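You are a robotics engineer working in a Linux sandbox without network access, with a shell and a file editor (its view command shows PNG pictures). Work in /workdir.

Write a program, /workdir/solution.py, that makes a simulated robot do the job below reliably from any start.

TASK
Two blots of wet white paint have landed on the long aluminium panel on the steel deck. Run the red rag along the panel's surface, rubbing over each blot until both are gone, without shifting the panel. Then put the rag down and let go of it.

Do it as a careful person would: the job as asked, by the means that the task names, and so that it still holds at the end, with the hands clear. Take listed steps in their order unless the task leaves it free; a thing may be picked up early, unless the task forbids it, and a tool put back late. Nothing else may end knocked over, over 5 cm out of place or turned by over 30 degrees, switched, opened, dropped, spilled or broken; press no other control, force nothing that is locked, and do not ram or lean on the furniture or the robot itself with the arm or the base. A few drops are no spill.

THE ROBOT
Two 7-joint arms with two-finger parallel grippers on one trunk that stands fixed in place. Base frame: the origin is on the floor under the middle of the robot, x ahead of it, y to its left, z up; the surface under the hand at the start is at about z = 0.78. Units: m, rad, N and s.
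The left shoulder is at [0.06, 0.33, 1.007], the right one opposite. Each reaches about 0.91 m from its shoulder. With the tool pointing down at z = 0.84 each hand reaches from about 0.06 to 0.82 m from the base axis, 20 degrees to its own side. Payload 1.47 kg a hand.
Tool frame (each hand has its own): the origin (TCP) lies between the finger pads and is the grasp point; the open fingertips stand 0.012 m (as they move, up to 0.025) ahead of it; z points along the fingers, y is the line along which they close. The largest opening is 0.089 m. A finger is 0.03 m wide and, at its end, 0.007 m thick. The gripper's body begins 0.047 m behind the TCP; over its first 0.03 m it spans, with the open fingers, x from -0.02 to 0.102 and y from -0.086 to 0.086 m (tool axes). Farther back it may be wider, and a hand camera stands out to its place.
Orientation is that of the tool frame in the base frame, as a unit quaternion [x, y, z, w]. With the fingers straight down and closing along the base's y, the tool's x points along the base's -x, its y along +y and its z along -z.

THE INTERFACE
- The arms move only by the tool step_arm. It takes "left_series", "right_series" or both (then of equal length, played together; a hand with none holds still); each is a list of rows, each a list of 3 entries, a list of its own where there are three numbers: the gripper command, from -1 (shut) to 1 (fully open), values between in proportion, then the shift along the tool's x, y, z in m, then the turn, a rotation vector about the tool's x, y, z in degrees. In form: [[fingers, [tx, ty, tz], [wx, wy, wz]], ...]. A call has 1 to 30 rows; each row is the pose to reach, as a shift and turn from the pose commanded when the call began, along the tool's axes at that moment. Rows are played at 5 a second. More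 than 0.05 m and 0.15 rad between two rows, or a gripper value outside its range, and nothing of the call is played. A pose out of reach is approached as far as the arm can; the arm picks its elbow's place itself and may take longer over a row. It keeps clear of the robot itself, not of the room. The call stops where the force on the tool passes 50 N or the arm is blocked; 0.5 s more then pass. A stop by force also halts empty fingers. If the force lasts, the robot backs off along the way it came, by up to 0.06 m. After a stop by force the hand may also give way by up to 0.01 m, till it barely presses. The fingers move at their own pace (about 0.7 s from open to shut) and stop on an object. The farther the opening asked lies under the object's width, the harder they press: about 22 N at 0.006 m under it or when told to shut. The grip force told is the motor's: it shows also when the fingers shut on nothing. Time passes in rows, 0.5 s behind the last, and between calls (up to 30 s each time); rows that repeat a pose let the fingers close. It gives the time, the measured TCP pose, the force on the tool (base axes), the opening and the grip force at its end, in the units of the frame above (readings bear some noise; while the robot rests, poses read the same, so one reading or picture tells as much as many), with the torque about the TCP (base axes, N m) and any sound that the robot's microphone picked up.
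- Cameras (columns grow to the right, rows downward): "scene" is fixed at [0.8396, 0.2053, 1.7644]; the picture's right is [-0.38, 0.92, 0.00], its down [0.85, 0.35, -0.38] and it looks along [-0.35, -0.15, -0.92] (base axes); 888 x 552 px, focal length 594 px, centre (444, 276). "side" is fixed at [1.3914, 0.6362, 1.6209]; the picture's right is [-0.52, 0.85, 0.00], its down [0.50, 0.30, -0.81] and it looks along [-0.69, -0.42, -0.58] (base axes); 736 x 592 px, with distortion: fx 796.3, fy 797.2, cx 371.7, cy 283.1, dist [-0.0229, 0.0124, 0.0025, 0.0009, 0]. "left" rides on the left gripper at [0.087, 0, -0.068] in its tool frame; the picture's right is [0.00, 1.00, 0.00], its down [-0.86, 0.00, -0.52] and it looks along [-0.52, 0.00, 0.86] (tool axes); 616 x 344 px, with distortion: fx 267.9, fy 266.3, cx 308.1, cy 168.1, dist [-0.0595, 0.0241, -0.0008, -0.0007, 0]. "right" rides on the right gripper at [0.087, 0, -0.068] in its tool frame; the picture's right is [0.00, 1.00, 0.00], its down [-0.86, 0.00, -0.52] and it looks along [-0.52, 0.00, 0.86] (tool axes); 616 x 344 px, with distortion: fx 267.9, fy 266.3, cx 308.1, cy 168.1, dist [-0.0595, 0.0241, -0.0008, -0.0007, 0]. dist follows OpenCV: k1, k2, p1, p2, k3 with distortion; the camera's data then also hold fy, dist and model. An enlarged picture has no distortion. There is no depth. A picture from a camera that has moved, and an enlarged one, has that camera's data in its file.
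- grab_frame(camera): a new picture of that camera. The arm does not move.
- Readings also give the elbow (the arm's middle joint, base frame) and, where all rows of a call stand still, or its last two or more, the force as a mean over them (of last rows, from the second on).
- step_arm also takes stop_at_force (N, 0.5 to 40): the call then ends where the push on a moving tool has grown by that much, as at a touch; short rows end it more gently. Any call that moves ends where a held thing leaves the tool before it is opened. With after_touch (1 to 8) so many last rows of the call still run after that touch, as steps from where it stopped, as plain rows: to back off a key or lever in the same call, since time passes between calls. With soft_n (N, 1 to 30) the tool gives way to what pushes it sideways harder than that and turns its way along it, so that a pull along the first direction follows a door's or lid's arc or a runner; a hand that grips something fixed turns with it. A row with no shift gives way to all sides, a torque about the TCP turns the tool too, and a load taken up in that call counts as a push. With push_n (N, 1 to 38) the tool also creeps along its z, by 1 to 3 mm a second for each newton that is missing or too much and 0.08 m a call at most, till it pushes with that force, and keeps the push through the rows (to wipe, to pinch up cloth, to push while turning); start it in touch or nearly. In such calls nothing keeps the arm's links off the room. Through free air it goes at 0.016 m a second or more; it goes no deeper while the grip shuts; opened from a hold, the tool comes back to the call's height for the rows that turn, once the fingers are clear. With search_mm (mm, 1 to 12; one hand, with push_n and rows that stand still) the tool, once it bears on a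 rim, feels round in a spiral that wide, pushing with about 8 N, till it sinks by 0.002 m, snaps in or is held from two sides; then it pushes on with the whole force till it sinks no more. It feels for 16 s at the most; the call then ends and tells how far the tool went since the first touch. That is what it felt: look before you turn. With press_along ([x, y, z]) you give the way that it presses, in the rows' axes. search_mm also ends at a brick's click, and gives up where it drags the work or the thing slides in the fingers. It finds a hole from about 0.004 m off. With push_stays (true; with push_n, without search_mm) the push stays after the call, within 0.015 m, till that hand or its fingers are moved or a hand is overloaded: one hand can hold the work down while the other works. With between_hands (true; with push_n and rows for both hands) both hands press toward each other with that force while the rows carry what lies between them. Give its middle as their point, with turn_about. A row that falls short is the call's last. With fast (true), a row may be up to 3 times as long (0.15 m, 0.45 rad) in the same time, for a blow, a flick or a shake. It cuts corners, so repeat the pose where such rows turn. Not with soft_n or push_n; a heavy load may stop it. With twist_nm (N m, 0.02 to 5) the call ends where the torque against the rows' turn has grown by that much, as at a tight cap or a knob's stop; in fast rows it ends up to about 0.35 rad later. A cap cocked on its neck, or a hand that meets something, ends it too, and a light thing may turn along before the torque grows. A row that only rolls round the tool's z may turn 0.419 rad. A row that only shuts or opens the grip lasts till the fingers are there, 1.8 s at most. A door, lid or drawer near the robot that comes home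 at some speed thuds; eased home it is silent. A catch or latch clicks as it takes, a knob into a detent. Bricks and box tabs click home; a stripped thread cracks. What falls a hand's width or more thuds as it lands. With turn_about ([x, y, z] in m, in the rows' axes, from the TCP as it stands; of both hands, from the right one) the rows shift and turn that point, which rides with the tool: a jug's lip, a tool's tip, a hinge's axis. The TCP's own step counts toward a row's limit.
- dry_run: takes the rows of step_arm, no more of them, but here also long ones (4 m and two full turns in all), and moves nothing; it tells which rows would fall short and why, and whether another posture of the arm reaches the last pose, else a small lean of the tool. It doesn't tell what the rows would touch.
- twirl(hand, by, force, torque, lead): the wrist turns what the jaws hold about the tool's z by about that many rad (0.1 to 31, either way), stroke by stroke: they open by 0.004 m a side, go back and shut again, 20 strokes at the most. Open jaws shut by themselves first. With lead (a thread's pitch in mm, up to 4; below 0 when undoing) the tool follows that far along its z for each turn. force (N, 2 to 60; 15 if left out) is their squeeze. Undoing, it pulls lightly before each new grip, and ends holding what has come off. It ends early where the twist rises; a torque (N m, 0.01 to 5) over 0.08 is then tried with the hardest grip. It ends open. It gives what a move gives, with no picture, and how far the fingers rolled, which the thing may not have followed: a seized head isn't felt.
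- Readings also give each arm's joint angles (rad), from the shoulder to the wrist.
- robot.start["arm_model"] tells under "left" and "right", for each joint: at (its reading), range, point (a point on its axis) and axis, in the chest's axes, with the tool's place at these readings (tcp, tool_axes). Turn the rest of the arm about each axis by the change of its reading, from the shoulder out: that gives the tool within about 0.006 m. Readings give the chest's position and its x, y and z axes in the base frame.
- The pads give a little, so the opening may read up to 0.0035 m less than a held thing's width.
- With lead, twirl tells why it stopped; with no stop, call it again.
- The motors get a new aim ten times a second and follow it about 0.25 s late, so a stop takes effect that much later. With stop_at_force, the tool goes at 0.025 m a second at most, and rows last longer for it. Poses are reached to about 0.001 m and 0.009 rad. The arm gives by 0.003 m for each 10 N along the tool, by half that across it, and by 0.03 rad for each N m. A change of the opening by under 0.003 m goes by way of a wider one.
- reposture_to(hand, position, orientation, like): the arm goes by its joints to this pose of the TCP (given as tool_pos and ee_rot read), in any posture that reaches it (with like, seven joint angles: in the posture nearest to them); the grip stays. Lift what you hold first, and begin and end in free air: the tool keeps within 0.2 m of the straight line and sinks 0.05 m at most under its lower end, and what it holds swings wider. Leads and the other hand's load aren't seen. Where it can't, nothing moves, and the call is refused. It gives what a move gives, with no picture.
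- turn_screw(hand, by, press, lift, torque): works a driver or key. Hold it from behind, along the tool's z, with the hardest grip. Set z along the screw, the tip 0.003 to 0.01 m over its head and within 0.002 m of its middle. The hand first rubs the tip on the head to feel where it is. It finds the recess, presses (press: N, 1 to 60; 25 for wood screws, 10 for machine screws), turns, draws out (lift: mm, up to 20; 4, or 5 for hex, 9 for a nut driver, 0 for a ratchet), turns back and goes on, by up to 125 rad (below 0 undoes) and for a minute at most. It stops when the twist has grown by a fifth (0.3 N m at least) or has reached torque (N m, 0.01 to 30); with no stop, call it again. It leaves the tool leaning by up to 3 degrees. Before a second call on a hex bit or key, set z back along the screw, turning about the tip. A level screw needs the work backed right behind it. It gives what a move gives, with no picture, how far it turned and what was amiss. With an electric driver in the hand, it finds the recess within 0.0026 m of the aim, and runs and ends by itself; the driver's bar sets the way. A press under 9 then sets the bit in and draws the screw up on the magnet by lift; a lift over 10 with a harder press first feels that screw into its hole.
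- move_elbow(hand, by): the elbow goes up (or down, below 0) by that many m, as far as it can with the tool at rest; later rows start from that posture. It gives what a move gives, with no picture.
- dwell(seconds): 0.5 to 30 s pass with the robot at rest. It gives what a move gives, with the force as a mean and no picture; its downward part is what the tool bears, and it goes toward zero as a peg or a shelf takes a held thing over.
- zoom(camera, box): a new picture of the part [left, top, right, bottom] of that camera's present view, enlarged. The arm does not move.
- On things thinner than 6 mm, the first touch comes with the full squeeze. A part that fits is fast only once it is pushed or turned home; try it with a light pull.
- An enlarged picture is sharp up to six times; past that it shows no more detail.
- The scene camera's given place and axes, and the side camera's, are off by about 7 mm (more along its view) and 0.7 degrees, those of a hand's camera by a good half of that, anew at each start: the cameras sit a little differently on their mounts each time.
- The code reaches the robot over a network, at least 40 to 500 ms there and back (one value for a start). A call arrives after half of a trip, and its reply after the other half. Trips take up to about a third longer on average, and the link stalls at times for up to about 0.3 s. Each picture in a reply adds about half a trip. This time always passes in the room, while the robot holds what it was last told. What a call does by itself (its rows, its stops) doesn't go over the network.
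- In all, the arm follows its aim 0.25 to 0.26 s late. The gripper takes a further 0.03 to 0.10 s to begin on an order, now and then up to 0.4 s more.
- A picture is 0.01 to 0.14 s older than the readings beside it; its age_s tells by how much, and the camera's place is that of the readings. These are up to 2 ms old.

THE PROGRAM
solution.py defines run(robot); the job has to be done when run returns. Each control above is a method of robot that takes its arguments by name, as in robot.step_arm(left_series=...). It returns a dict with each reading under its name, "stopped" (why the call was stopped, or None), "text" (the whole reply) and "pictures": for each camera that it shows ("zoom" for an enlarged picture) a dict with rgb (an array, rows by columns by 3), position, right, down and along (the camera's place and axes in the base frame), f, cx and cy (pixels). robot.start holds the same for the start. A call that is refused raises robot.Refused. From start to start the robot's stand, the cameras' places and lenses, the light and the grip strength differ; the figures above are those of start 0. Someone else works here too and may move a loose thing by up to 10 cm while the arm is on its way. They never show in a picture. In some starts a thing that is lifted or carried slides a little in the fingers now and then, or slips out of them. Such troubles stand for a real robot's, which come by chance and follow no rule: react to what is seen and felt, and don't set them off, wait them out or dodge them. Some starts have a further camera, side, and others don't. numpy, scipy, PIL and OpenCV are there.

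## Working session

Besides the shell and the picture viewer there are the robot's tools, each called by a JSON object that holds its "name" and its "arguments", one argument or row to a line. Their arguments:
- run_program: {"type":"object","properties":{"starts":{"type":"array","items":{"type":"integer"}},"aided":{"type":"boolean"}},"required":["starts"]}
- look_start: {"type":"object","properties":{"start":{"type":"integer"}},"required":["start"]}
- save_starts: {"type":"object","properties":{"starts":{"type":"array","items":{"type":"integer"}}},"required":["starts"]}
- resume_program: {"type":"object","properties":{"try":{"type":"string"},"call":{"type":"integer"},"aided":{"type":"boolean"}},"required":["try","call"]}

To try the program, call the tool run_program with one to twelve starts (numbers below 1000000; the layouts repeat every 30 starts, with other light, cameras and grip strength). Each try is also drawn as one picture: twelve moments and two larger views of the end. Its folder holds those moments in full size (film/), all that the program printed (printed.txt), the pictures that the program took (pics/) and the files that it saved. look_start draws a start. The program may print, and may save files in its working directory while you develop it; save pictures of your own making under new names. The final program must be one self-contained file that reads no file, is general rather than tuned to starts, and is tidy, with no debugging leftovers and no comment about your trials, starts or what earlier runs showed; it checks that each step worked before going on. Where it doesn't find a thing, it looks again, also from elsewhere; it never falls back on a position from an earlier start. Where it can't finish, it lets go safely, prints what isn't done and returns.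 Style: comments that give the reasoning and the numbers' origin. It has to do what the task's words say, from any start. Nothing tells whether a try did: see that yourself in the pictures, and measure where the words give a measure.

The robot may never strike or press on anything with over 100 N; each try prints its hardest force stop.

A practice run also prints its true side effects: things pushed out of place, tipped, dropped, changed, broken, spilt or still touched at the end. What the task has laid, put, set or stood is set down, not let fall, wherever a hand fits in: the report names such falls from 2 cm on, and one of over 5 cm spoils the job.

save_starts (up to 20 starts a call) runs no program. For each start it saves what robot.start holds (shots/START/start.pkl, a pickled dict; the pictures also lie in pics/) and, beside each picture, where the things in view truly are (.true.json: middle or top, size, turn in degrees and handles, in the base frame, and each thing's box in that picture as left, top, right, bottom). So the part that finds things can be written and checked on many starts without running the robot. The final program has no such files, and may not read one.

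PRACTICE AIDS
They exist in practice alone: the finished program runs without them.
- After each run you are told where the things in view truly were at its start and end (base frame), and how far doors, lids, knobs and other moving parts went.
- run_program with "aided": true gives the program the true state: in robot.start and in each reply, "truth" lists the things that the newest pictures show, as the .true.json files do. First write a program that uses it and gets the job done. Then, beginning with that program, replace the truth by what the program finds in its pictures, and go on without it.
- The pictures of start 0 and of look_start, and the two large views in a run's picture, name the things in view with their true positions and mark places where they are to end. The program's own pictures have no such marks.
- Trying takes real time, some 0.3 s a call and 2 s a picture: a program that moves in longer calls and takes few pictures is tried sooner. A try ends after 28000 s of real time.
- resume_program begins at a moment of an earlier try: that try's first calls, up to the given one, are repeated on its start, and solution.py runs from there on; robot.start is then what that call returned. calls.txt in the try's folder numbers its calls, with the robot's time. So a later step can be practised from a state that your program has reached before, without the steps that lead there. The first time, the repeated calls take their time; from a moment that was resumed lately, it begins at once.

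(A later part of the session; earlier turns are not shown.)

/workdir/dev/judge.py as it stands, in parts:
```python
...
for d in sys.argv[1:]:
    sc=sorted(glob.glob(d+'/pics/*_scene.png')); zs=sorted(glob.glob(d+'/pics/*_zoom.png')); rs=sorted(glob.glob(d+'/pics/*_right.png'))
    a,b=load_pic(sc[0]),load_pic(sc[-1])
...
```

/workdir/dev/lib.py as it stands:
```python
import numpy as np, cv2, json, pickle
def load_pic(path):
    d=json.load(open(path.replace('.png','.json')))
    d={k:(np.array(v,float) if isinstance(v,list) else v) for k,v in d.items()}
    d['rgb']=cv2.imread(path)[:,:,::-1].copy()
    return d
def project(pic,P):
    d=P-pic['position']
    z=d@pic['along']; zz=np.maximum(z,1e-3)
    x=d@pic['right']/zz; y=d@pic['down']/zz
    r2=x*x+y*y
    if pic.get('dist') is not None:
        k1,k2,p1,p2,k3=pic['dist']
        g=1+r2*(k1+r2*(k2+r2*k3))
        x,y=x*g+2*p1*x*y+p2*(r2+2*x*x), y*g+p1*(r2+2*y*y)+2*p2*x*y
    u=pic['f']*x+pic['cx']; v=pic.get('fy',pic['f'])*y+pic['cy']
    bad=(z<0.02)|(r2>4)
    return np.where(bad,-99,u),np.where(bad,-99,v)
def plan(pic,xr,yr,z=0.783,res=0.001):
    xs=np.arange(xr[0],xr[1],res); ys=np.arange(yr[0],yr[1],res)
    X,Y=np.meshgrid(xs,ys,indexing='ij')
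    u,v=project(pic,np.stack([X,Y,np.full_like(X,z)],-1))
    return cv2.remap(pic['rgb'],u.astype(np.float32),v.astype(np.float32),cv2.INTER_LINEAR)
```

View /workdir/v029.png

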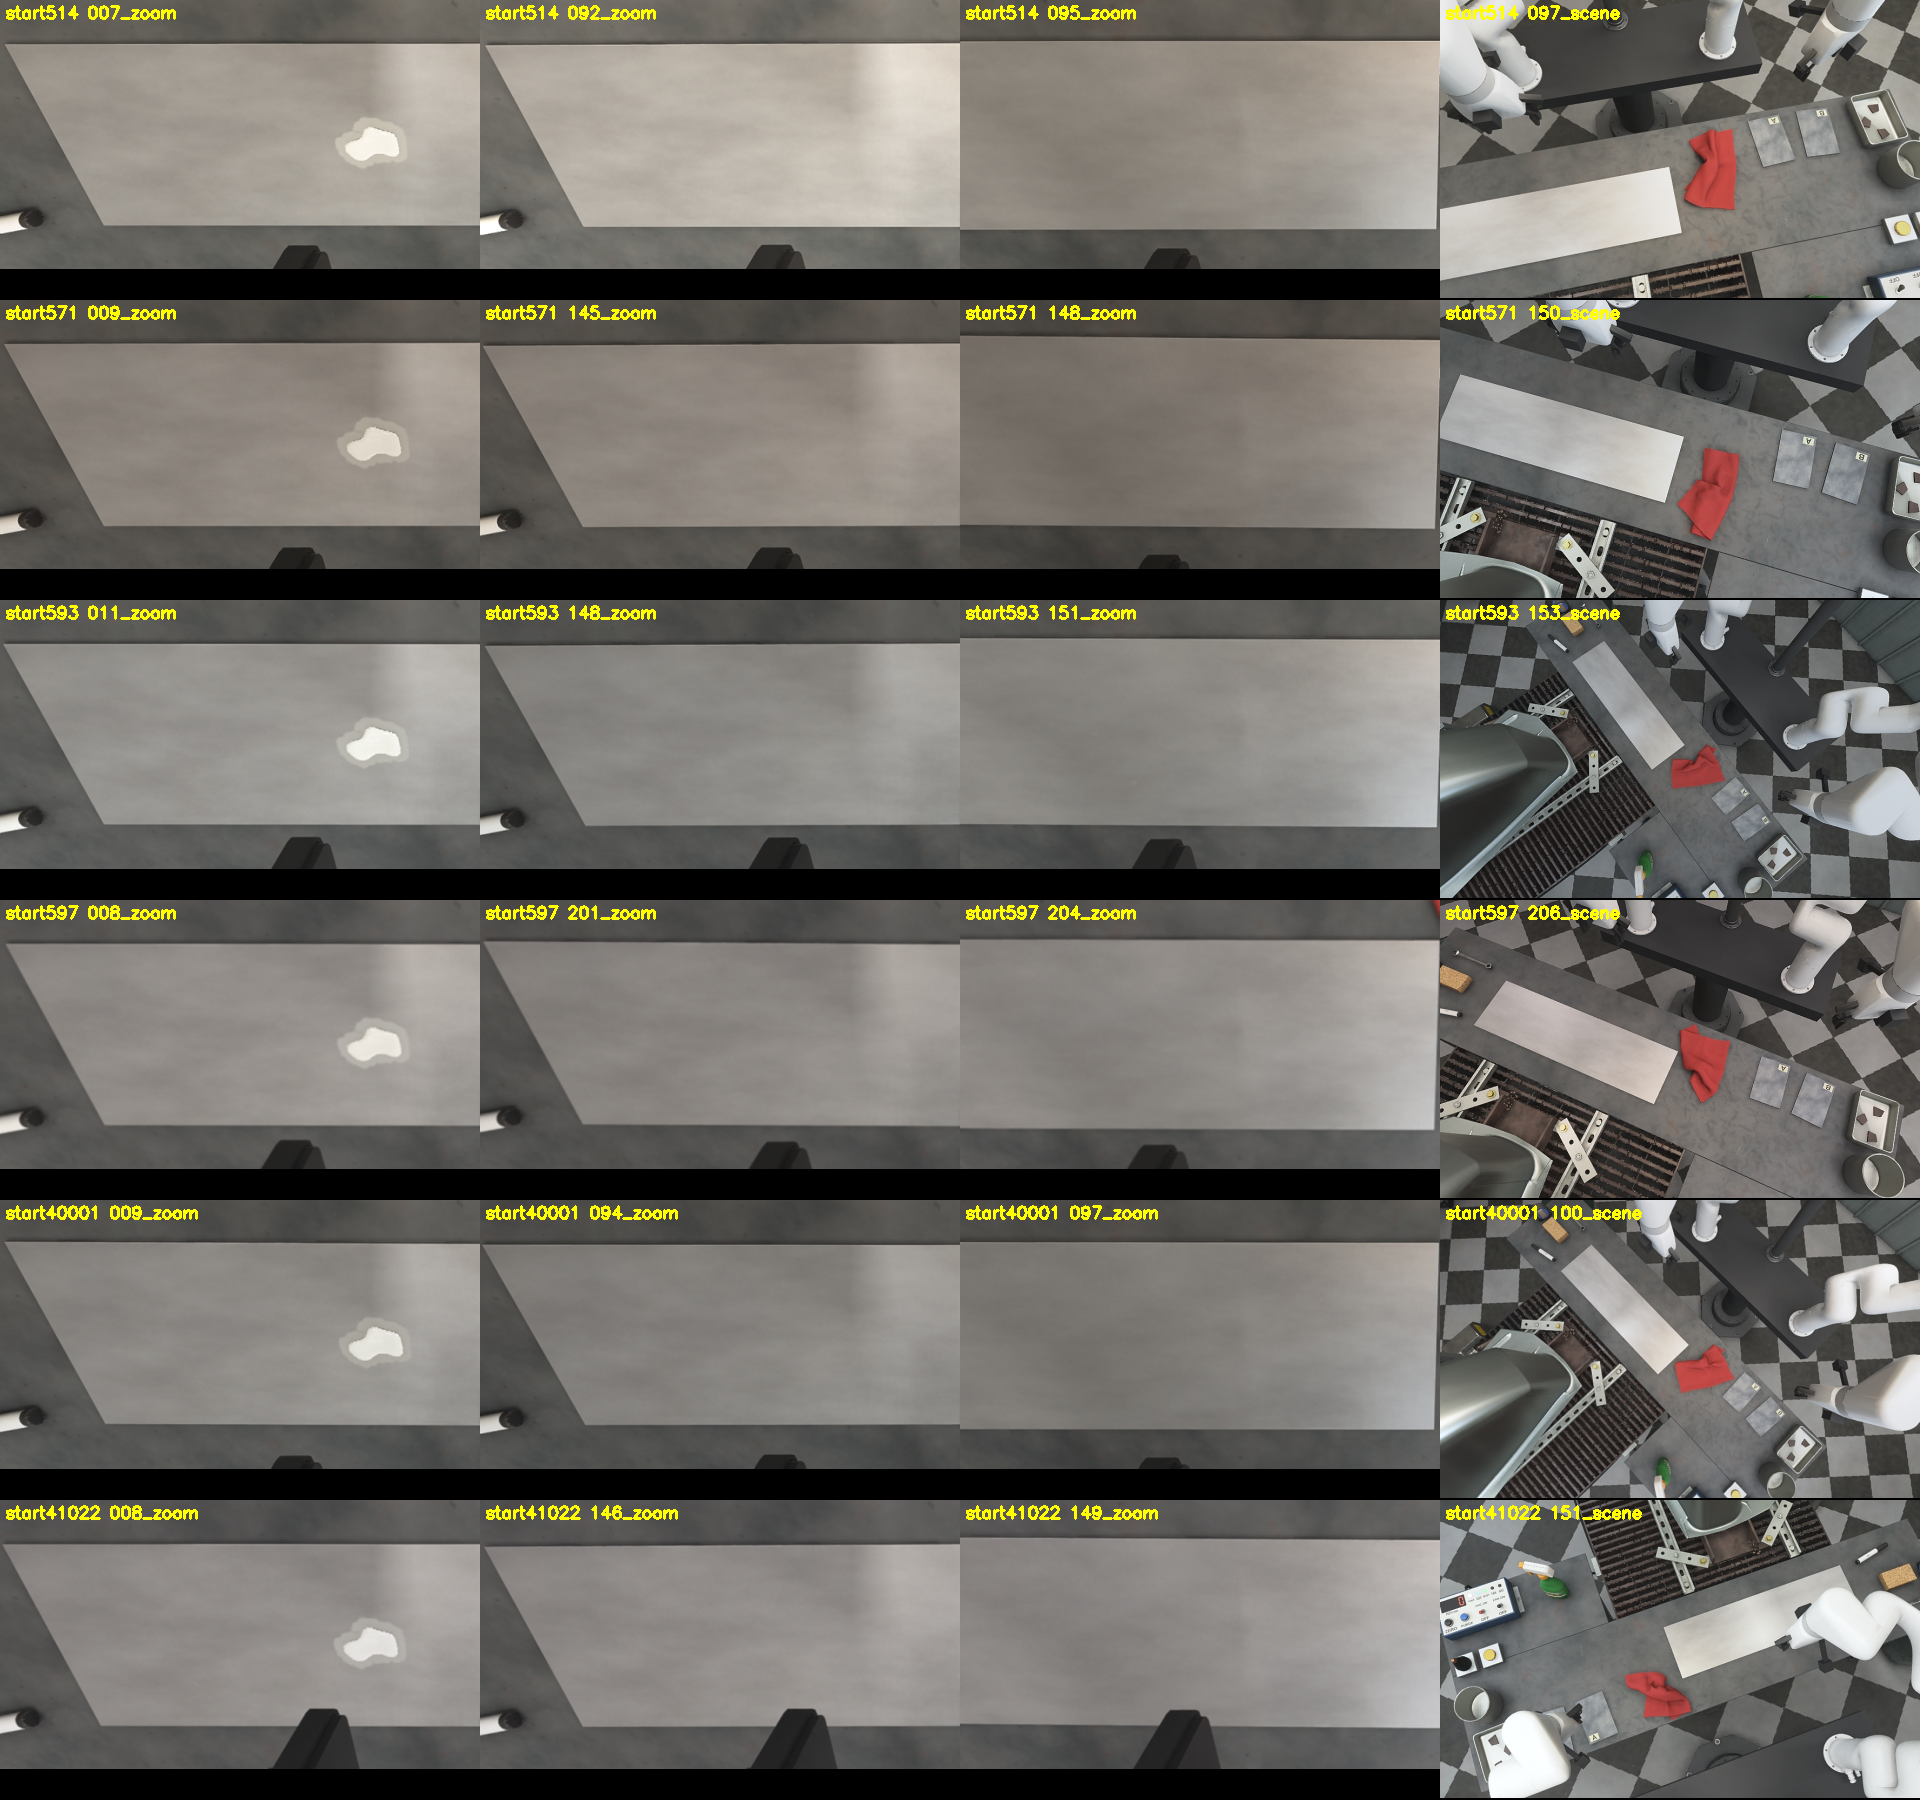

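```bash
cd /workdir && cut -c1-170 runs/029_start597/calls.txt | head -180; ls runs/029_start597 runs/029_start597/pics | head -40
```

```text
1 0.1 s grab_frame
2 3.0 s step_arm
3 4.3 s step_arm
4 4.5 s grab_frame
5 5.7 s step_arm
6 5.8 s grab_frame
7 6.2 s zoom
8 9.0 s step_arm
9 9.2 s grab_frame
10 9.5 s zoom
11 12.3 s step_arm
12 12.5 s grab_frame
13 15.2 s step_arm
14 18.6 s reposture_to
15 18.8 s grab_frame
16 21.4 s step_arm
17 21.6 s grab_frame
18 24.1 s step_arm
19 26.6 s step_arm
20 34.3 s step_arm
21 35.8 s step_arm
22 38.5 s step_arm
23 41.2 s step_arm
24 42.8 s step_arm
25 44.5 s step_arm
26 47.4 s step_arm
27 47.6 s grab_frame
28 51.1 s step_arm
29 51.3 s grab_frame
30 56.7 s step_arm
31 58.2 s step_arm
32 58.4 s grab_frame
33 60.8 s step_arm
34 63.3 s step_arm
35 66.4 s step_arm
36 67.9 s step_arm
37 68.1 s grab_frame
38 70.9 s step_arm
39 73.3 s step_arm
40 78.4 s step_arm
41 83.5 s step_arm
42 88.6 s step_arm
43 90.5 s step_arm
44 91.8 s step_arm
45 93.3 s step_arm
46 95.6 s step_arm
47 100.7 s step_arm
48 105.8 s step_arm
49 108.5 s step_arm
50 109.8 s step_arm
51 111.3 s step_arm
52 113.5 s step_arm
53 118.6 s step_arm
54 123.7 s step_arm
55 126.4 s step_arm
56 127.9 s step_arm
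57 129.4 s step_arm
58 131.7 s step_arm
59 136.8 s step_arm
60 141.9 s step_arm
61 144.6 s step_arm
62 145.9 s step_arm
63 149.8 s step_arm
64 152.1 s step_arm
65 153.7 s step_arm
66 155.4 s step_arm
67 160.6 s step_arm
68 161.9 s step_arm
69 162.1 s grab_frame
70 163.2 s step_arm
71 163.4 s grab_frame
72 163.8 s zoom
73 165.8 s step_arm
74 166.0 s grab_frame
75 166.3 s zoom
76 169.2 s step_arm
77 169.4 s grab_frame
78 173.1 s step_arm
79 173.3 s grab_frame
80 176.2 s step_arm
81 179.1 s step_arm
82 179.3 s grab_frame
83 182.1 s step_arm
84 182.3 s grab_frame
85 184.1 s step_arm
86 186.7 s step_arm
87 190.2 s step_arm
88 191.7 s step_arm
89 194.3 s step_arm
90 196.9 s step_arm
91 198.0 s step_arm
92 199.8 s step_arm
93 202.7 s step_arm
94 202.9 s grab_frame
95 205.7 s step_arm
96 205.9 s grab_frame
97 211.2 s step_arm
98 212.5 s step_arm
99 212.8 s grab_frame
100 214.4 s step_arm
101 216.7 s step_arm
102 220.5 s step_arm
103 222.0 s step_arm
104 222.2 s grab_frame
105 226.4 s step_arm
106 228.8 s step_arm
107 233.9 s step_arm
108 235.0 s step_arm
109 236.3 s step_arm
110 237.9 s step_arm
111 240.2 s step_arm
112 244.3 s step_arm
113 245.6 s step_arm
114 247.1 s step_arm
115 249.0 s step_arm
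116 253.2 s step_arm
117 254.5 s step_arm
118 256.0 s step_arm
119 258.4 s step_arm
120 262.5 s step_arm
121 263.8 s step_arm
122 265.1 s step_arm
123 267.4 s step_arm
124 272.5 s step_arm
125 274.6 s step_arm
126 275.9 s step_arm
127 277.4 s step_arm
128 279.6 s step_arm
129 284.5 s step_arm
130 285.8 s step_arm
131 287.3 s step_arm
132 289.2 s step_arm
133 294.1 s step_arm
134 295.4 s step_arm
135 296.9 s step_arm
136 299.5 s step_arm
137 304.4 s step_arm
138 305.7 s step_arm
139 308.6 s step_arm
140 310.8 s step_arm
141 315.9 s step_arm
142 317.0 s step_arm
143 318.3 s step_arm
144 319.9 s step_arm
145 322.2 s step_arm
146 326.4 s step_arm
147 327.8 s step_arm
148 329.5 s step_arm
149 331.4 s step_arm
150 335.5 s step_arm
151 336.8 s step_arm
152 338.3 s step_arm
153 340.8 s step_arm
154 344.9 s step_arm
155 346.2 s step_arm
156 351.3 s step_arm
157 355.6 s step_arm
158 357.9 s step_arm
159 359.5 s step_arm
160 361.0 s step_arm
161 366.2 s step_arm
162 367.5 s step_arm
163 367.7 s grab_frame
164 368.8 s step_arm
165 369.0 s grab_frame
166 369.3 s zoom
167 371.6 s step_arm
168 371.8 s grab_frame
169 372.1 s zoom
170 374.1 s step_arm
171 374.4 s grab_frame
runs/029_start597:
calls.txt
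film
film.png
pics
printed.txt
solution.py

runs/029_start597/pics:
000_left.json
000_left.png
000_right.json
000_right.png
000_scene.json
000_scene.png
000_side.json
000_side.png
001_scene.json
001_scene.png
004_right.json
004_right.png
007_right.json
007_right.png
008_zoom.json
008_zoom.png
010_right.json
010_right.png
011_zoom.json
011_zoom.png
014_scene.json
014_scene.png
018_left.json
018_left.png
020_left.json
020_left.png
034_scene.json
034_scene.png
036_right.json
036_right.png
040_right.json
```

View /workdir/runs/029_start597/film.png

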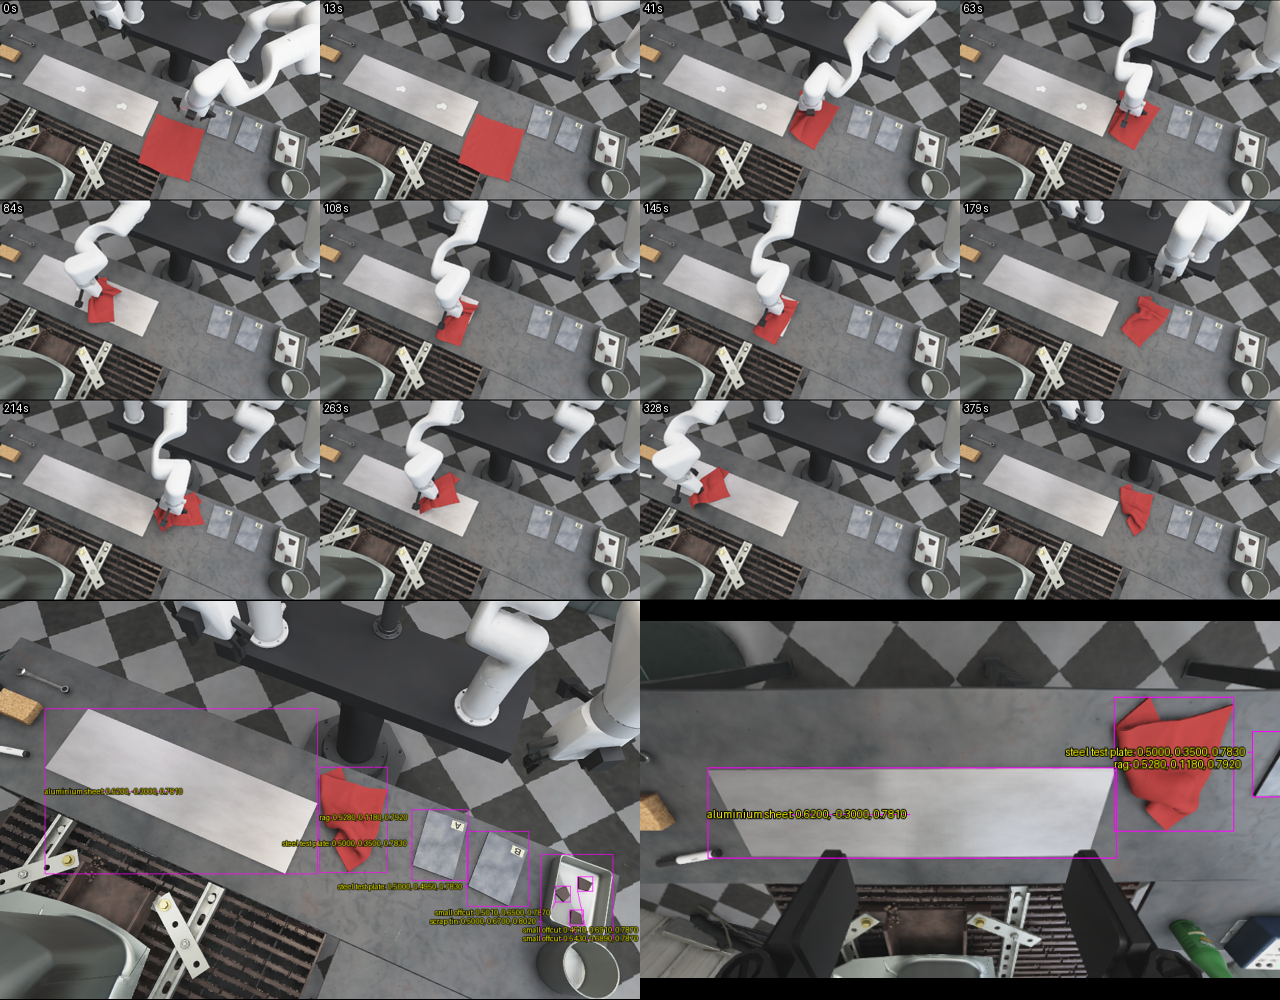

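View /workdir/runs/029_start41022/film.png

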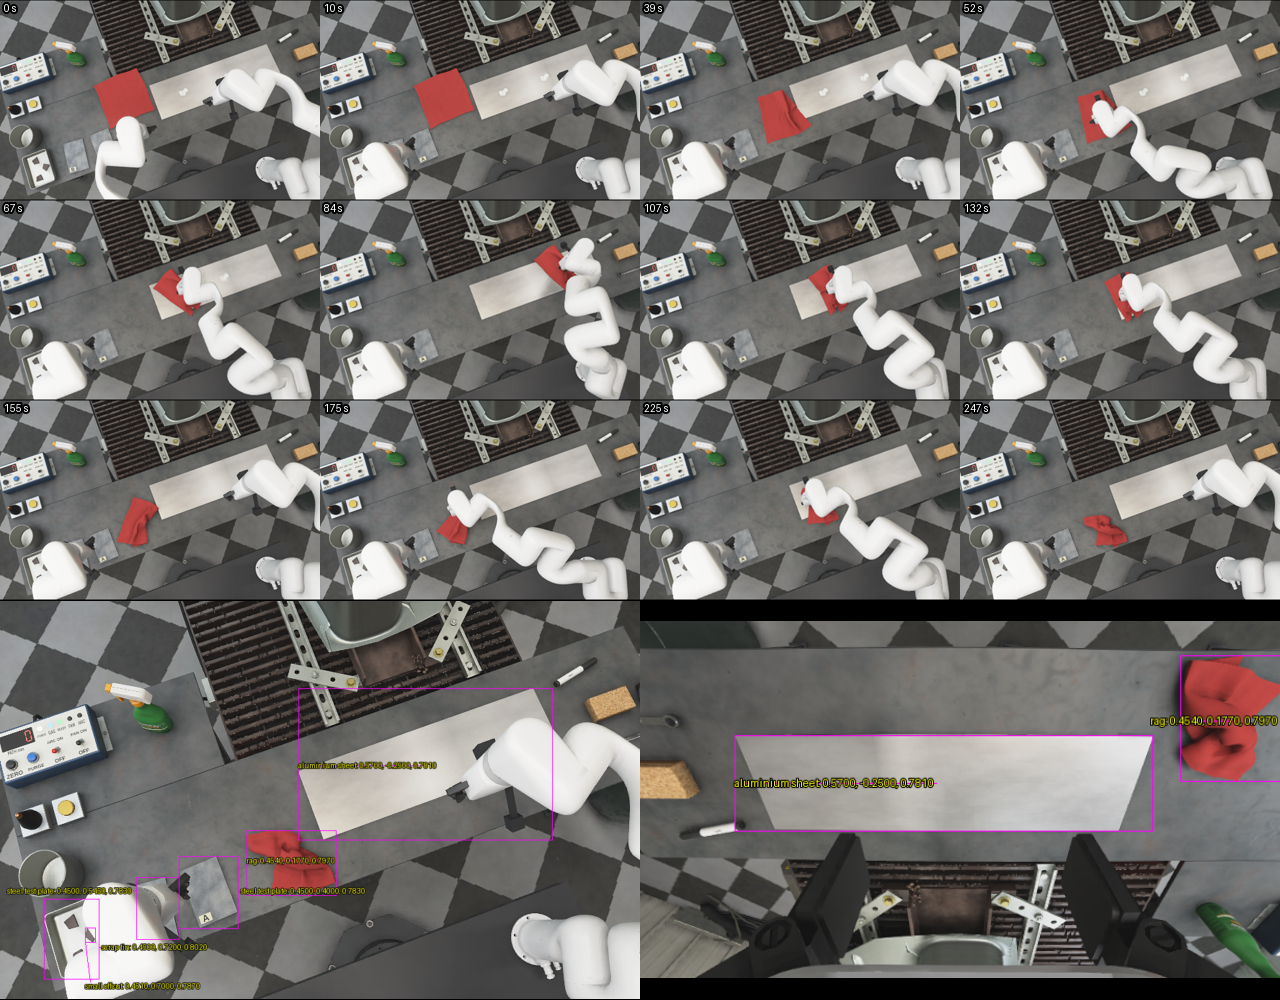

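```bash
cd /workdir && cat > dev/stretch.py <<'EOF'
"""Last two enlarged pictures of each run, with fine detail amplified so that specks show."""
import sys,glob,os
import numpy as np, cv2
rows=[]
idx=slice(-2,None)
args=sys.argv[1:]
if args[0]=='--mid': idx=slice(2,4); args=args[1:]
for d in args:
    ims=[]
    for f in sorted(glob.glob(d+'/pics/*_zoom.png'))[idx]:
        g=cv2.imread(f).astype(np.float32).mean(2)
        L=np.log(g+10)
        det=cv2.GaussianBlur(L,(0,0),0.8)-cv2.GaussianBlur(L,(0,0),12)
        im=np.clip(110+det*1000,0,255).astype(np.uint8)
        im=cv2.resize(im,(760,int(760*im.shape[0]/im.shape[1])),interpolation=cv2.INTER_AREA)
        c=np.zeros((430,760),np.uint8); c[:min(430,im.shape[0])]=im[:430]
        c=cv2.cvtColor(c,cv2.COLOR_GRAY2BGR)
        cv2.putText(c,os.path.basename(d)[4:]+' '+os.path.basename(f)[:-4],(5,18),0,0.55,(0,255,255),2); ims.append(c)
    rows.append(np.hstack(ims))
cv2.imwrite('s.png',np.vstack(rows))
EOF
python3 dev/stretch.py runs/029_start514 runs/029_start571 runs/029_start593 && cp s.png s1.png
python3 dev/stretch.py runs/029_start597 runs/029_start40001 runs/029_start41022 && cp s.png s2.png
python3 dev/stretch.py --mid runs/029_start597  && cp s.png s3.png
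```

```text
(no output)
```

View /workdir/s1.png

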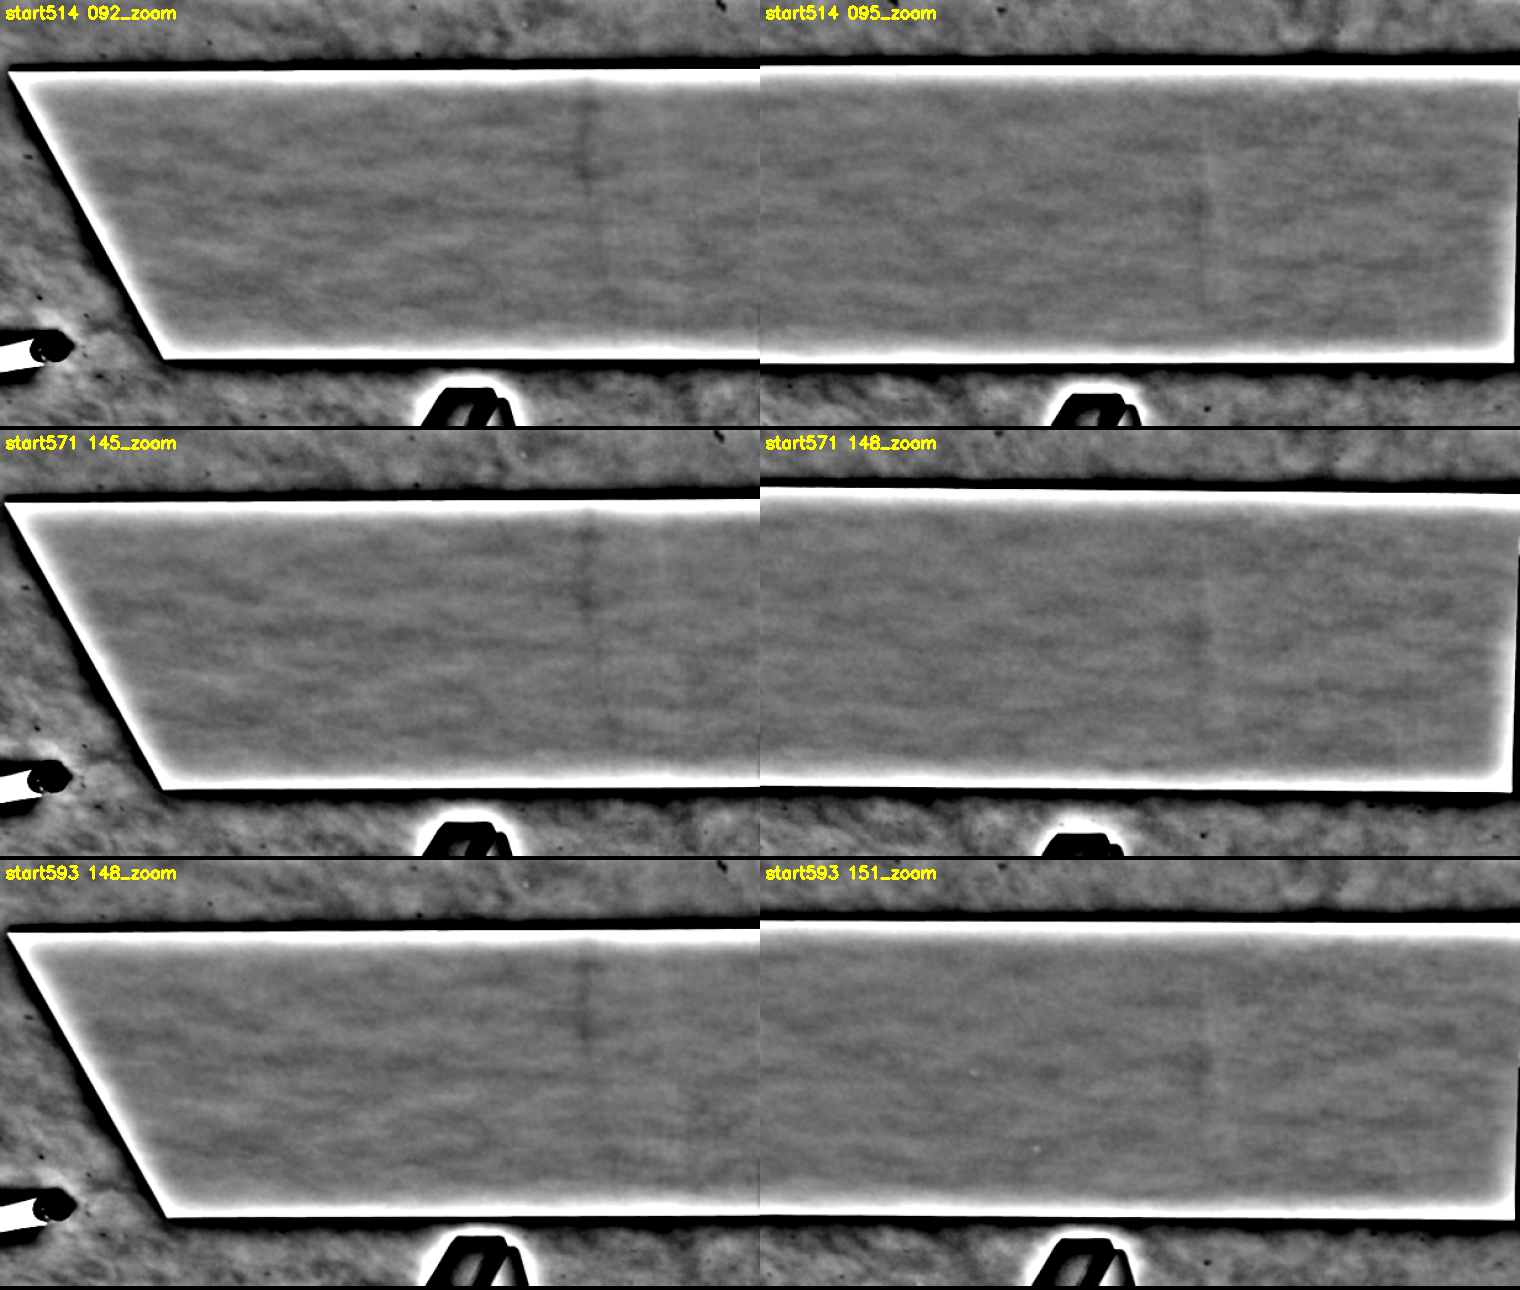

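View /workdir/s2.png

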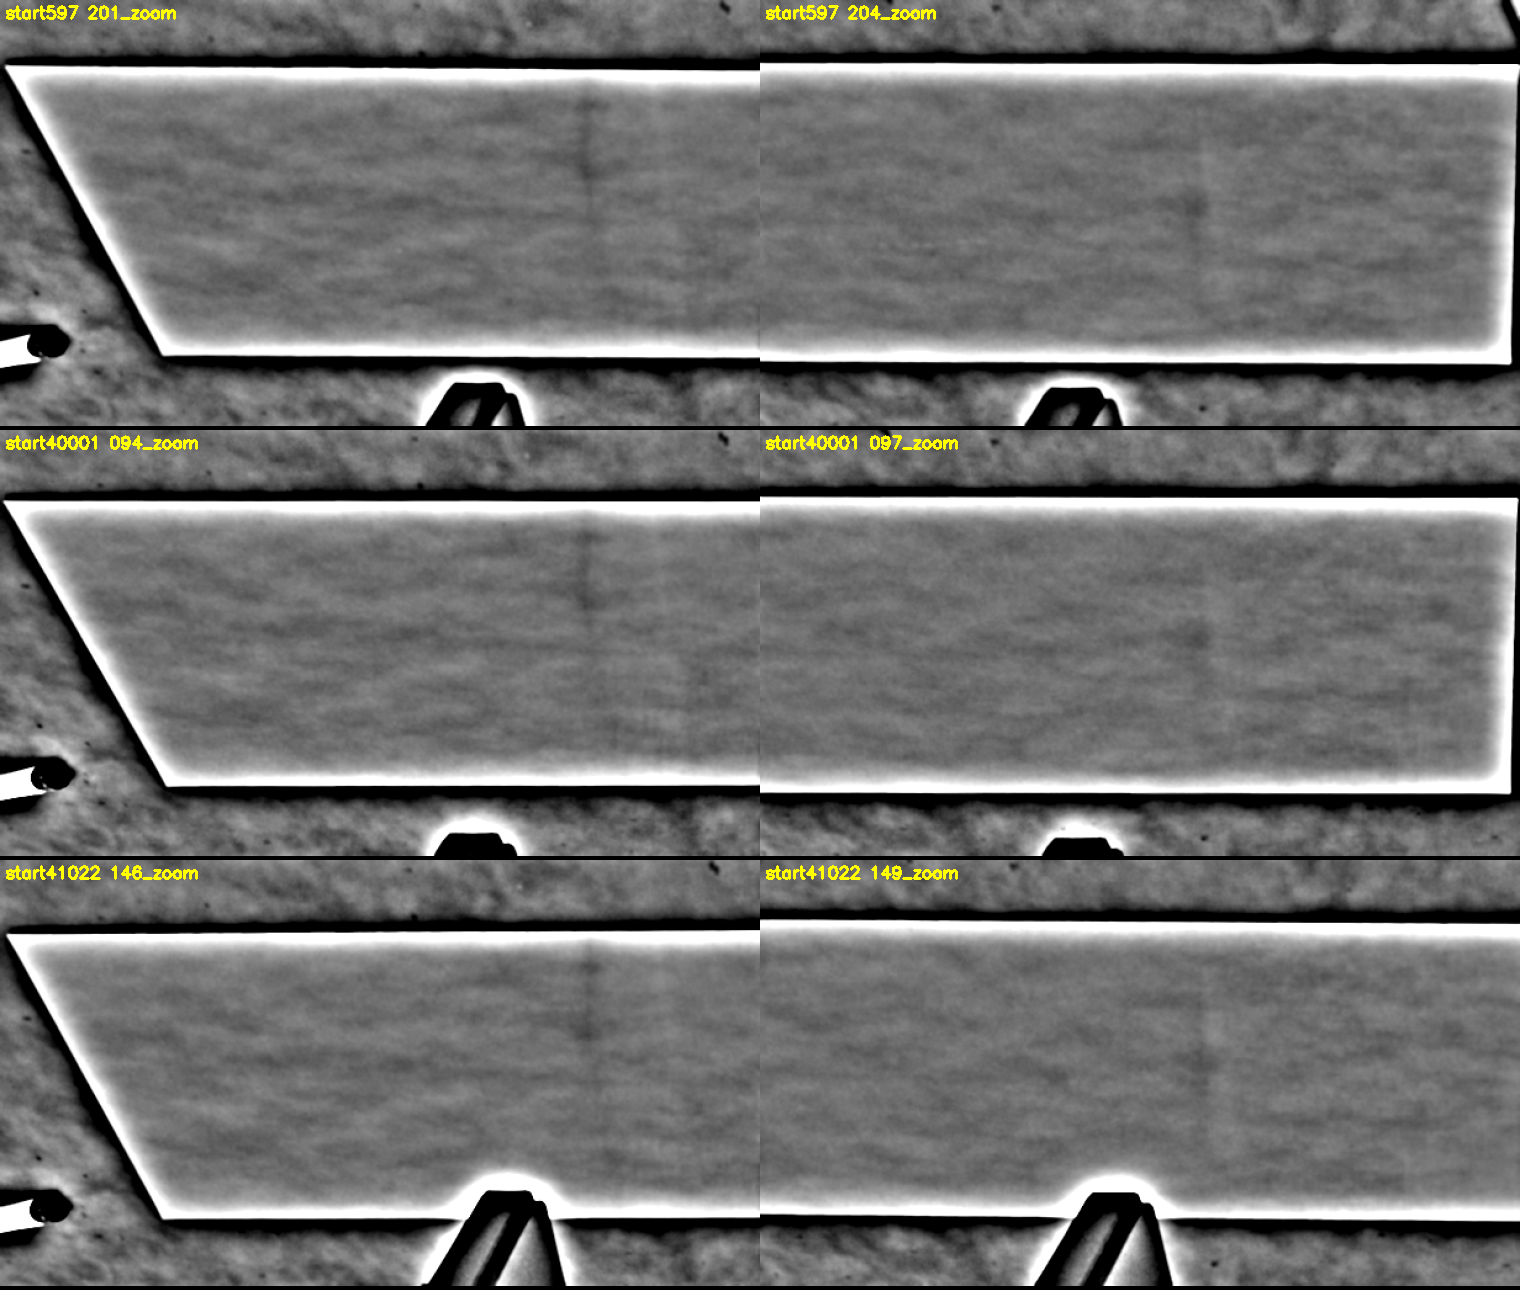

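View /workdir/s3.png

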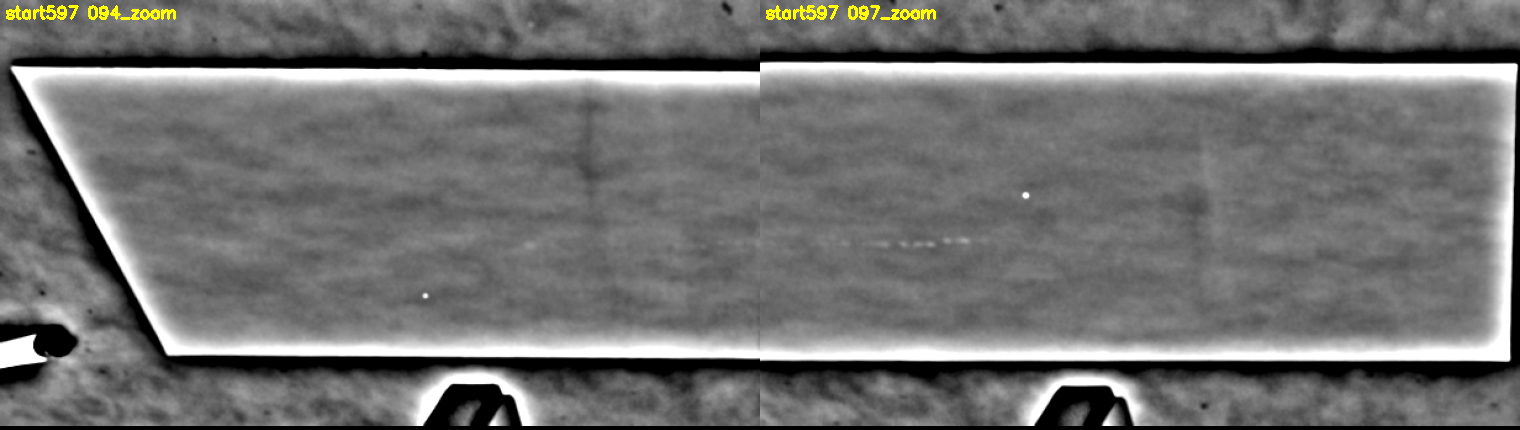

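{"name": "run_program", "arguments": {
  "starts": [52043,63064,74085,85106,196127,907148]
}}

```text
start 52043: the program ran to its end; ended at 285 s after 137 calls; force stops 0; side effects: none; picture: runs/030_start52043/film.png
truly, at the start (base frame, m): rag middle [0.702, 0.178, 0.783]; steel test plate middle [0.5, 0.35, 0.783], turned -87.0 degrees; aluminium sheet middle [0.62, -0.3, 0.781], turned 0.0 degrees; steel test plate middle [0.5, 0.495, 0.783], turned -94.0 degrees
truly, at the end (base frame, m): rag middle [0.56, 0.152, 0.793]; steel test plate middle [0.5, 0.495, 0.783], turned -94.0 degrees; steel test plate middle [0.5, 0.35, 0.783], turned -87.0 degrees; aluminium sheet middle [0.62, -0.3, 0.781], turned 0.0 degrees; small offcut middle [0.501, 0.65, 0.787], turned -40.0 degrees; scrap tin middle [0.5, 0.67, 0.802], turned -88.0 degrees; small offcut middle [0.461, 0.691, 0.787], turned -90.0 degrees; small offcut middle [0.543, 0.689, 0.787], turned 10.0 degrees
truly, parts that move: near left strap turns from 0 (shut) to 50 (open) degrees: 0 at the start, 0 to 0 on the way, 0 at the end; near right strap turns from 0 (shut) to 50 (open) degrees: -0 at the start, -0 to -0 on the way, -0 at the end
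Done: no paint is left to be seen, and the rag lies beside the panel.

start 63064: the program ran to its end; ended at 155 s after 77 calls; force stops 0; side effects: none; picture: runs/030_start63064/film.png
truly, at the start (base frame, m): rag middle [0.652, 0.228, 0.783]; aluminium sheet middle [0.57, -0.25, 0.781], turned 0.0 degrees; near left strap middle [0.877, -0.066, 0.805], turned to 0.0 degrees (shut 0.0, open 50.0); near left strap nut middle [0.892, -0.043, 0.812], turned -90.0 degrees; steel test plate middle [0.45, 0.4, 0.783], turned -87.0 degrees; near right strap middle [0.887, -0.429, 0.805], turned to -0.0 degrees (shut 0.0, open 50.0); near right strap nut middle [0.906, -0.449, 0.812], turned -90.0 degrees
truly, at the end (base frame, m): rag middle [0.5, 0.194, 0.791]; steel test plate middle [0.45, 0.4, 0.783], turned -87.0 degrees; steel test plate middle [0.45, 0.545, 0.783], turned -94.0 degrees; aluminium sheet middle [0.57, -0.25, 0.781], turned 0.0 degrees; small offcut middle [0.451, 0.7, 0.787], turned -40.0 degrees; scrap tin middle [0.45, 0.72, 0.802], turned -88.0 degrees
truly, parts that move: near left strap turns from 0 (shut) to 50 (open) degrees: 0 at the start, 0 to 0 on the way, 0 at the end; near right strap turns from 0 (shut) to 50 (open) degrees: -0 at the start, -0 to -0 on the way, -0 at the end; degreaser spray bottle trigger turns from 0 (shut) to 20 (open) degrees: -0 at the start, -0 to -0 on the way, -0 at the end
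Done: no paint is left to be seen, and the rag lies beside the panel.

start 74085: the program ran to its end; ended at 380 s after 145 calls; force stops 0; side effects: none; picture: runs/030_start74085/film.png
truly, at the start (base frame, m): rag middle [0.702, 0.178, 0.783]; aluminium sheet middle [0.62, -0.3, 0.781], turned 0.0 degrees; steel test plate middle [0.5, 0.35, 0.783], turned -87.0 degrees; near left strap middle [0.927, -0.116, 0.805], turned to 0.0 degrees (shut 0.0, open 50.0)
truly, at the end (base frame, m): rag middle [0.57, 0.155, 0.793]; steel test plate middle [0.5, 0.495, 0.783], turned -94.0 degrees; steel test plate middle [0.5, 0.35, 0.783], turned -87.0 degrees; aluminium sheet middle [0.62, -0.3, 0.781], turned 0.0 degrees; small offcut middle [0.501, 0.65, 0.787], turned -40.0 degrees; scrap tin middle [0.5, 0.67, 0.802], turned -88.0 degrees
truly, parts that move: near left strap turns from 0 (shut) to 50 (open) degrees: 0 at the start, 0 to 0 on the way, 0 at the end; degreaser spray bottle trigger turns from 0 (shut) to 20 (open) degrees: -0 at the start, -0 to -0 on the way, -0 at the end; near right strap turns from 0 (shut) to 50 (open) degrees: -0 at the start, -0 to -0 on the way, -0 at the end
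Done: no paint is left to be seen, and the rag lies beside the panel.

start 85106: the program ran to its end; ended at 263 s after 119 calls; force stops 0; side effects: none; picture: runs/030_start85106/film.png
truly, at the start (base frame, m): rag middle [0.652, 0.178, 0.783]; aluminium sheet middle [0.57, -0.3, 0.781], turned 0.0 degrees; steel test plate middle [0.45, 0.35, 0.783], turned -87.0 degrees; steel test plate middle [0.45, 0.495, 0.783], turned -94.0 degrees; near left strap middle [0.877, -0.116, 0.805], turned to 0.0 degrees (shut 0.0, open 50.0)
truly, at the end (base frame, m): rag middle [0.553, 0.155, 0.795]; steel test plate middle [0.45, 0.495, 0.783], turned -94.0 degrees; steel test plate middle [0.45, 0.35, 0.783], turned -87.0 degrees; aluminium sheet middle [0.57, -0.3, 0.781], turned 0.0 degrees; small offcut middle [0.451, 0.65, 0.787], turned -40.0 degrees; scrap tin middle [0.45, 0.67, 0.802], turned -88.0 degrees; small offcut middle [0.411, 0.691, 0.787], turned -90.0 degrees; small offcut middle [0.493, 0.689, 0.787], turned 10.0 degrees; quench pot middle [0.61, 0.68, 0.835], turned -90.0 degrees
truly, parts that move: near left strap turns from 0 (shut) to 50 (open) degrees: 0 at the start, 0 to 0 on the way, 0 at the end; degreaser spray bottle trigger turns from 0 (shut) to 20 (open) degrees: -0 at the start, -0 to -0 on the way, -0 at the end
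Done: no paint is left to be seen, and the rag lies beside the panel.

start 196127: the program ran to its end; ended at 243 s after 121 calls; force stops 0; side effects: none; picture: runs/030_start196127/film.png
truly, at the start (base frame, m): rag middle [0.652, 0.128, 0.783]; aluminium sheet middle [0.57, -0.35, 0.781], turned 0.0 degrees; steel test plate middle [0.45, 0.3, 0.783], turned -87.0 degrees; steel test plate middle [0.45, 0.445, 0.783], turned -94.0 degrees; near left strap middle [0.877, -0.166, 0.805], turned to 0.0 degrees (shut 0.0, open 50.0)
truly, at the end (base frame, m): rag middle [0.616, 0.081, 0.794]; steel test plate middle [0.45, 0.445, 0.783], turned -94.0 degrees; steel test plate middle [0.45, 0.3, 0.783], turned -87.0 degrees; small offcut middle [0.451, 0.6, 0.787], turned -40.0 degrees; scrap tin middle [0.45, 0.62, 0.802], turned -88.0 degrees; aluminium sheet middle [0.57, -0.35, 0.781], turned 0.0 degrees; small offcut middle [0.411, 0.641, 0.787], turned -90.0 degrees; small offcut middle [0.493, 0.639, 0.787], turned 10.0 degrees; quench pot middle [0.61, 0.63, 0.835], turned -90.0 degrees
truly, parts that move: near left strap turns from 0 (shut) to 50 (open) degrees: 0 at the start, 0 to 0 on the way, 0 at the end; degreaser spray bottle trigger turns from 0 (shut) to 20 (open) degrees: -0 at the start, -0 to -0 on the way, -0 at the end; near right strap turns from 0 (shut) to 50 (open) degrees: -0 at the start, -0 to -0 on the way, -0 at the end
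Done: no paint is left to be seen, and the rag lies beside the panel.

start 907148: the program ran to its end; ended at 274 s after 144 calls; force stops 0; side effects: none; picture: runs/030_start907148/film.png
truly, at the start (base frame, m): rag middle [0.652, 0.228, 0.783]; steel test plate middle [0.45, 0.4, 0.783], turned -87.0 degrees; steel test plate middle [0.45, 0.545, 0.783], turned -94.0 degrees; aluminium sheet middle [0.57, -0.25, 0.781], turned 0.0 degrees
truly, at the end (base frame, m): rag middle [0.557, 0.252, 0.793]; steel test plate middle [0.45, 0.4, 0.783], turned -87.0 degrees; steel test plate middle [0.45, 0.545, 0.783], turned -94.0 degrees; aluminium sheet middle [0.57, -0.25, 0.781], turned 0.0 degrees; small offcut middle [0.451, 0.7, 0.787], turned -40.0 degrees; scrap tin middle [0.45, 0.72, 0.802], turned -88.0 degrees
truly, parts that move: near left strap turns from 0 (shut) to 50 (open) degrees: 0 at the start, 0 to 0 on the way, 0 at the end; degreaser spray bottle trigger turns from 0 (shut) to 20 (open) degrees: -0 at the start, -0 to -0 on the way, -0 at the end; near right strap turns from 0 (shut) to 50 (open) degrees: -0 at the start, -0 to -0 on the way, -0 at the end
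Done: no paint is left to be seen, and the rag lies beside the panel.
```

```bash
cd /workdir && md5sum solution.py dev/main.py runs/030*/solution.py && python3 dev/judge.py runs/030_start52043 runs/030_start63064 runs/030_start74085 runs/030_start85106 runs/030_start196127 runs/030_start907148 && cp v.png v030.png
python3 dev/stretch.py runs/030_start52043 runs/030_start63064 runs/030_start74085 && cp s.png s1.png
python3 dev/stretch.py runs/030_start85106 runs/030_start196127 runs/030_start907148 && cp s.png s2.png
```

```text
eef27c7677136aa8f833e02fce843c3f  solution.py
eef27c7677136aa8f833e02fce843c3f  dev/main.py
eef27c7677136aa8f833e02fce843c3f  runs/030_start196127/solution.py
eef27c7677136aa8f833e02fce843c3f  runs/030_start52043/solution.py
eef27c7677136aa8f833e02fce843c3f  runs/030_start63064/solution.py
eef27c7677136aa8f833e02fce843c3f  runs/030_start74085/solution.py
eef27c7677136aa8f833e02fce843c3f  runs/030_start85106/solution.py
eef27c7677136aa8f833e02fce843c3f  runs/030_start907148/solution.py
030_start52043 | edges moved: left +0.00mm(n=55), right hidden, far +0.00mm(n=198), near +0.00mm(n=197) | zooms 6 | Done: no paint is left to be seen, and the rag lies beside t
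030_start63064 | edges moved: left +0.00mm(n=54), right -14.12mm(n=40), far +0.00mm(n=115), near +0.00mm(n=135) | zooms 4 | Done: no paint is left to be seen, and the rag lies beside t
030_start74085 | edges moved: left +0.00mm(n=20), right hidden, far +0.00mm(n=200), near +0.00mm(n=212) | zooms 6 | Done: no paint is left to be seen, and the rag lies beside t
030_start85106 | edges moved: left +0.00mm(n=54), right hidden, far +0.00mm(n=148), near +0.00mm(n=140) | zooms 6 | Done: no paint is left to be seen, and the rag lies beside t
030_start196127 | edges moved: left +0.00mm(n=39), right +0.00mm(n=13), far +0.00mm(n=212), near +0.00mm(n=143) | zooms 6 | Done: no paint is left to be seen, and the rag lies beside t
030_start907148 | edges moved: left +0.00mm(n=55), right +0.00mm(n=55), far +0.00mm(n=218), near +0.00mm(n=218) | zooms 8 | Done: no paint is left to be seen, and the rag lies beside t
```

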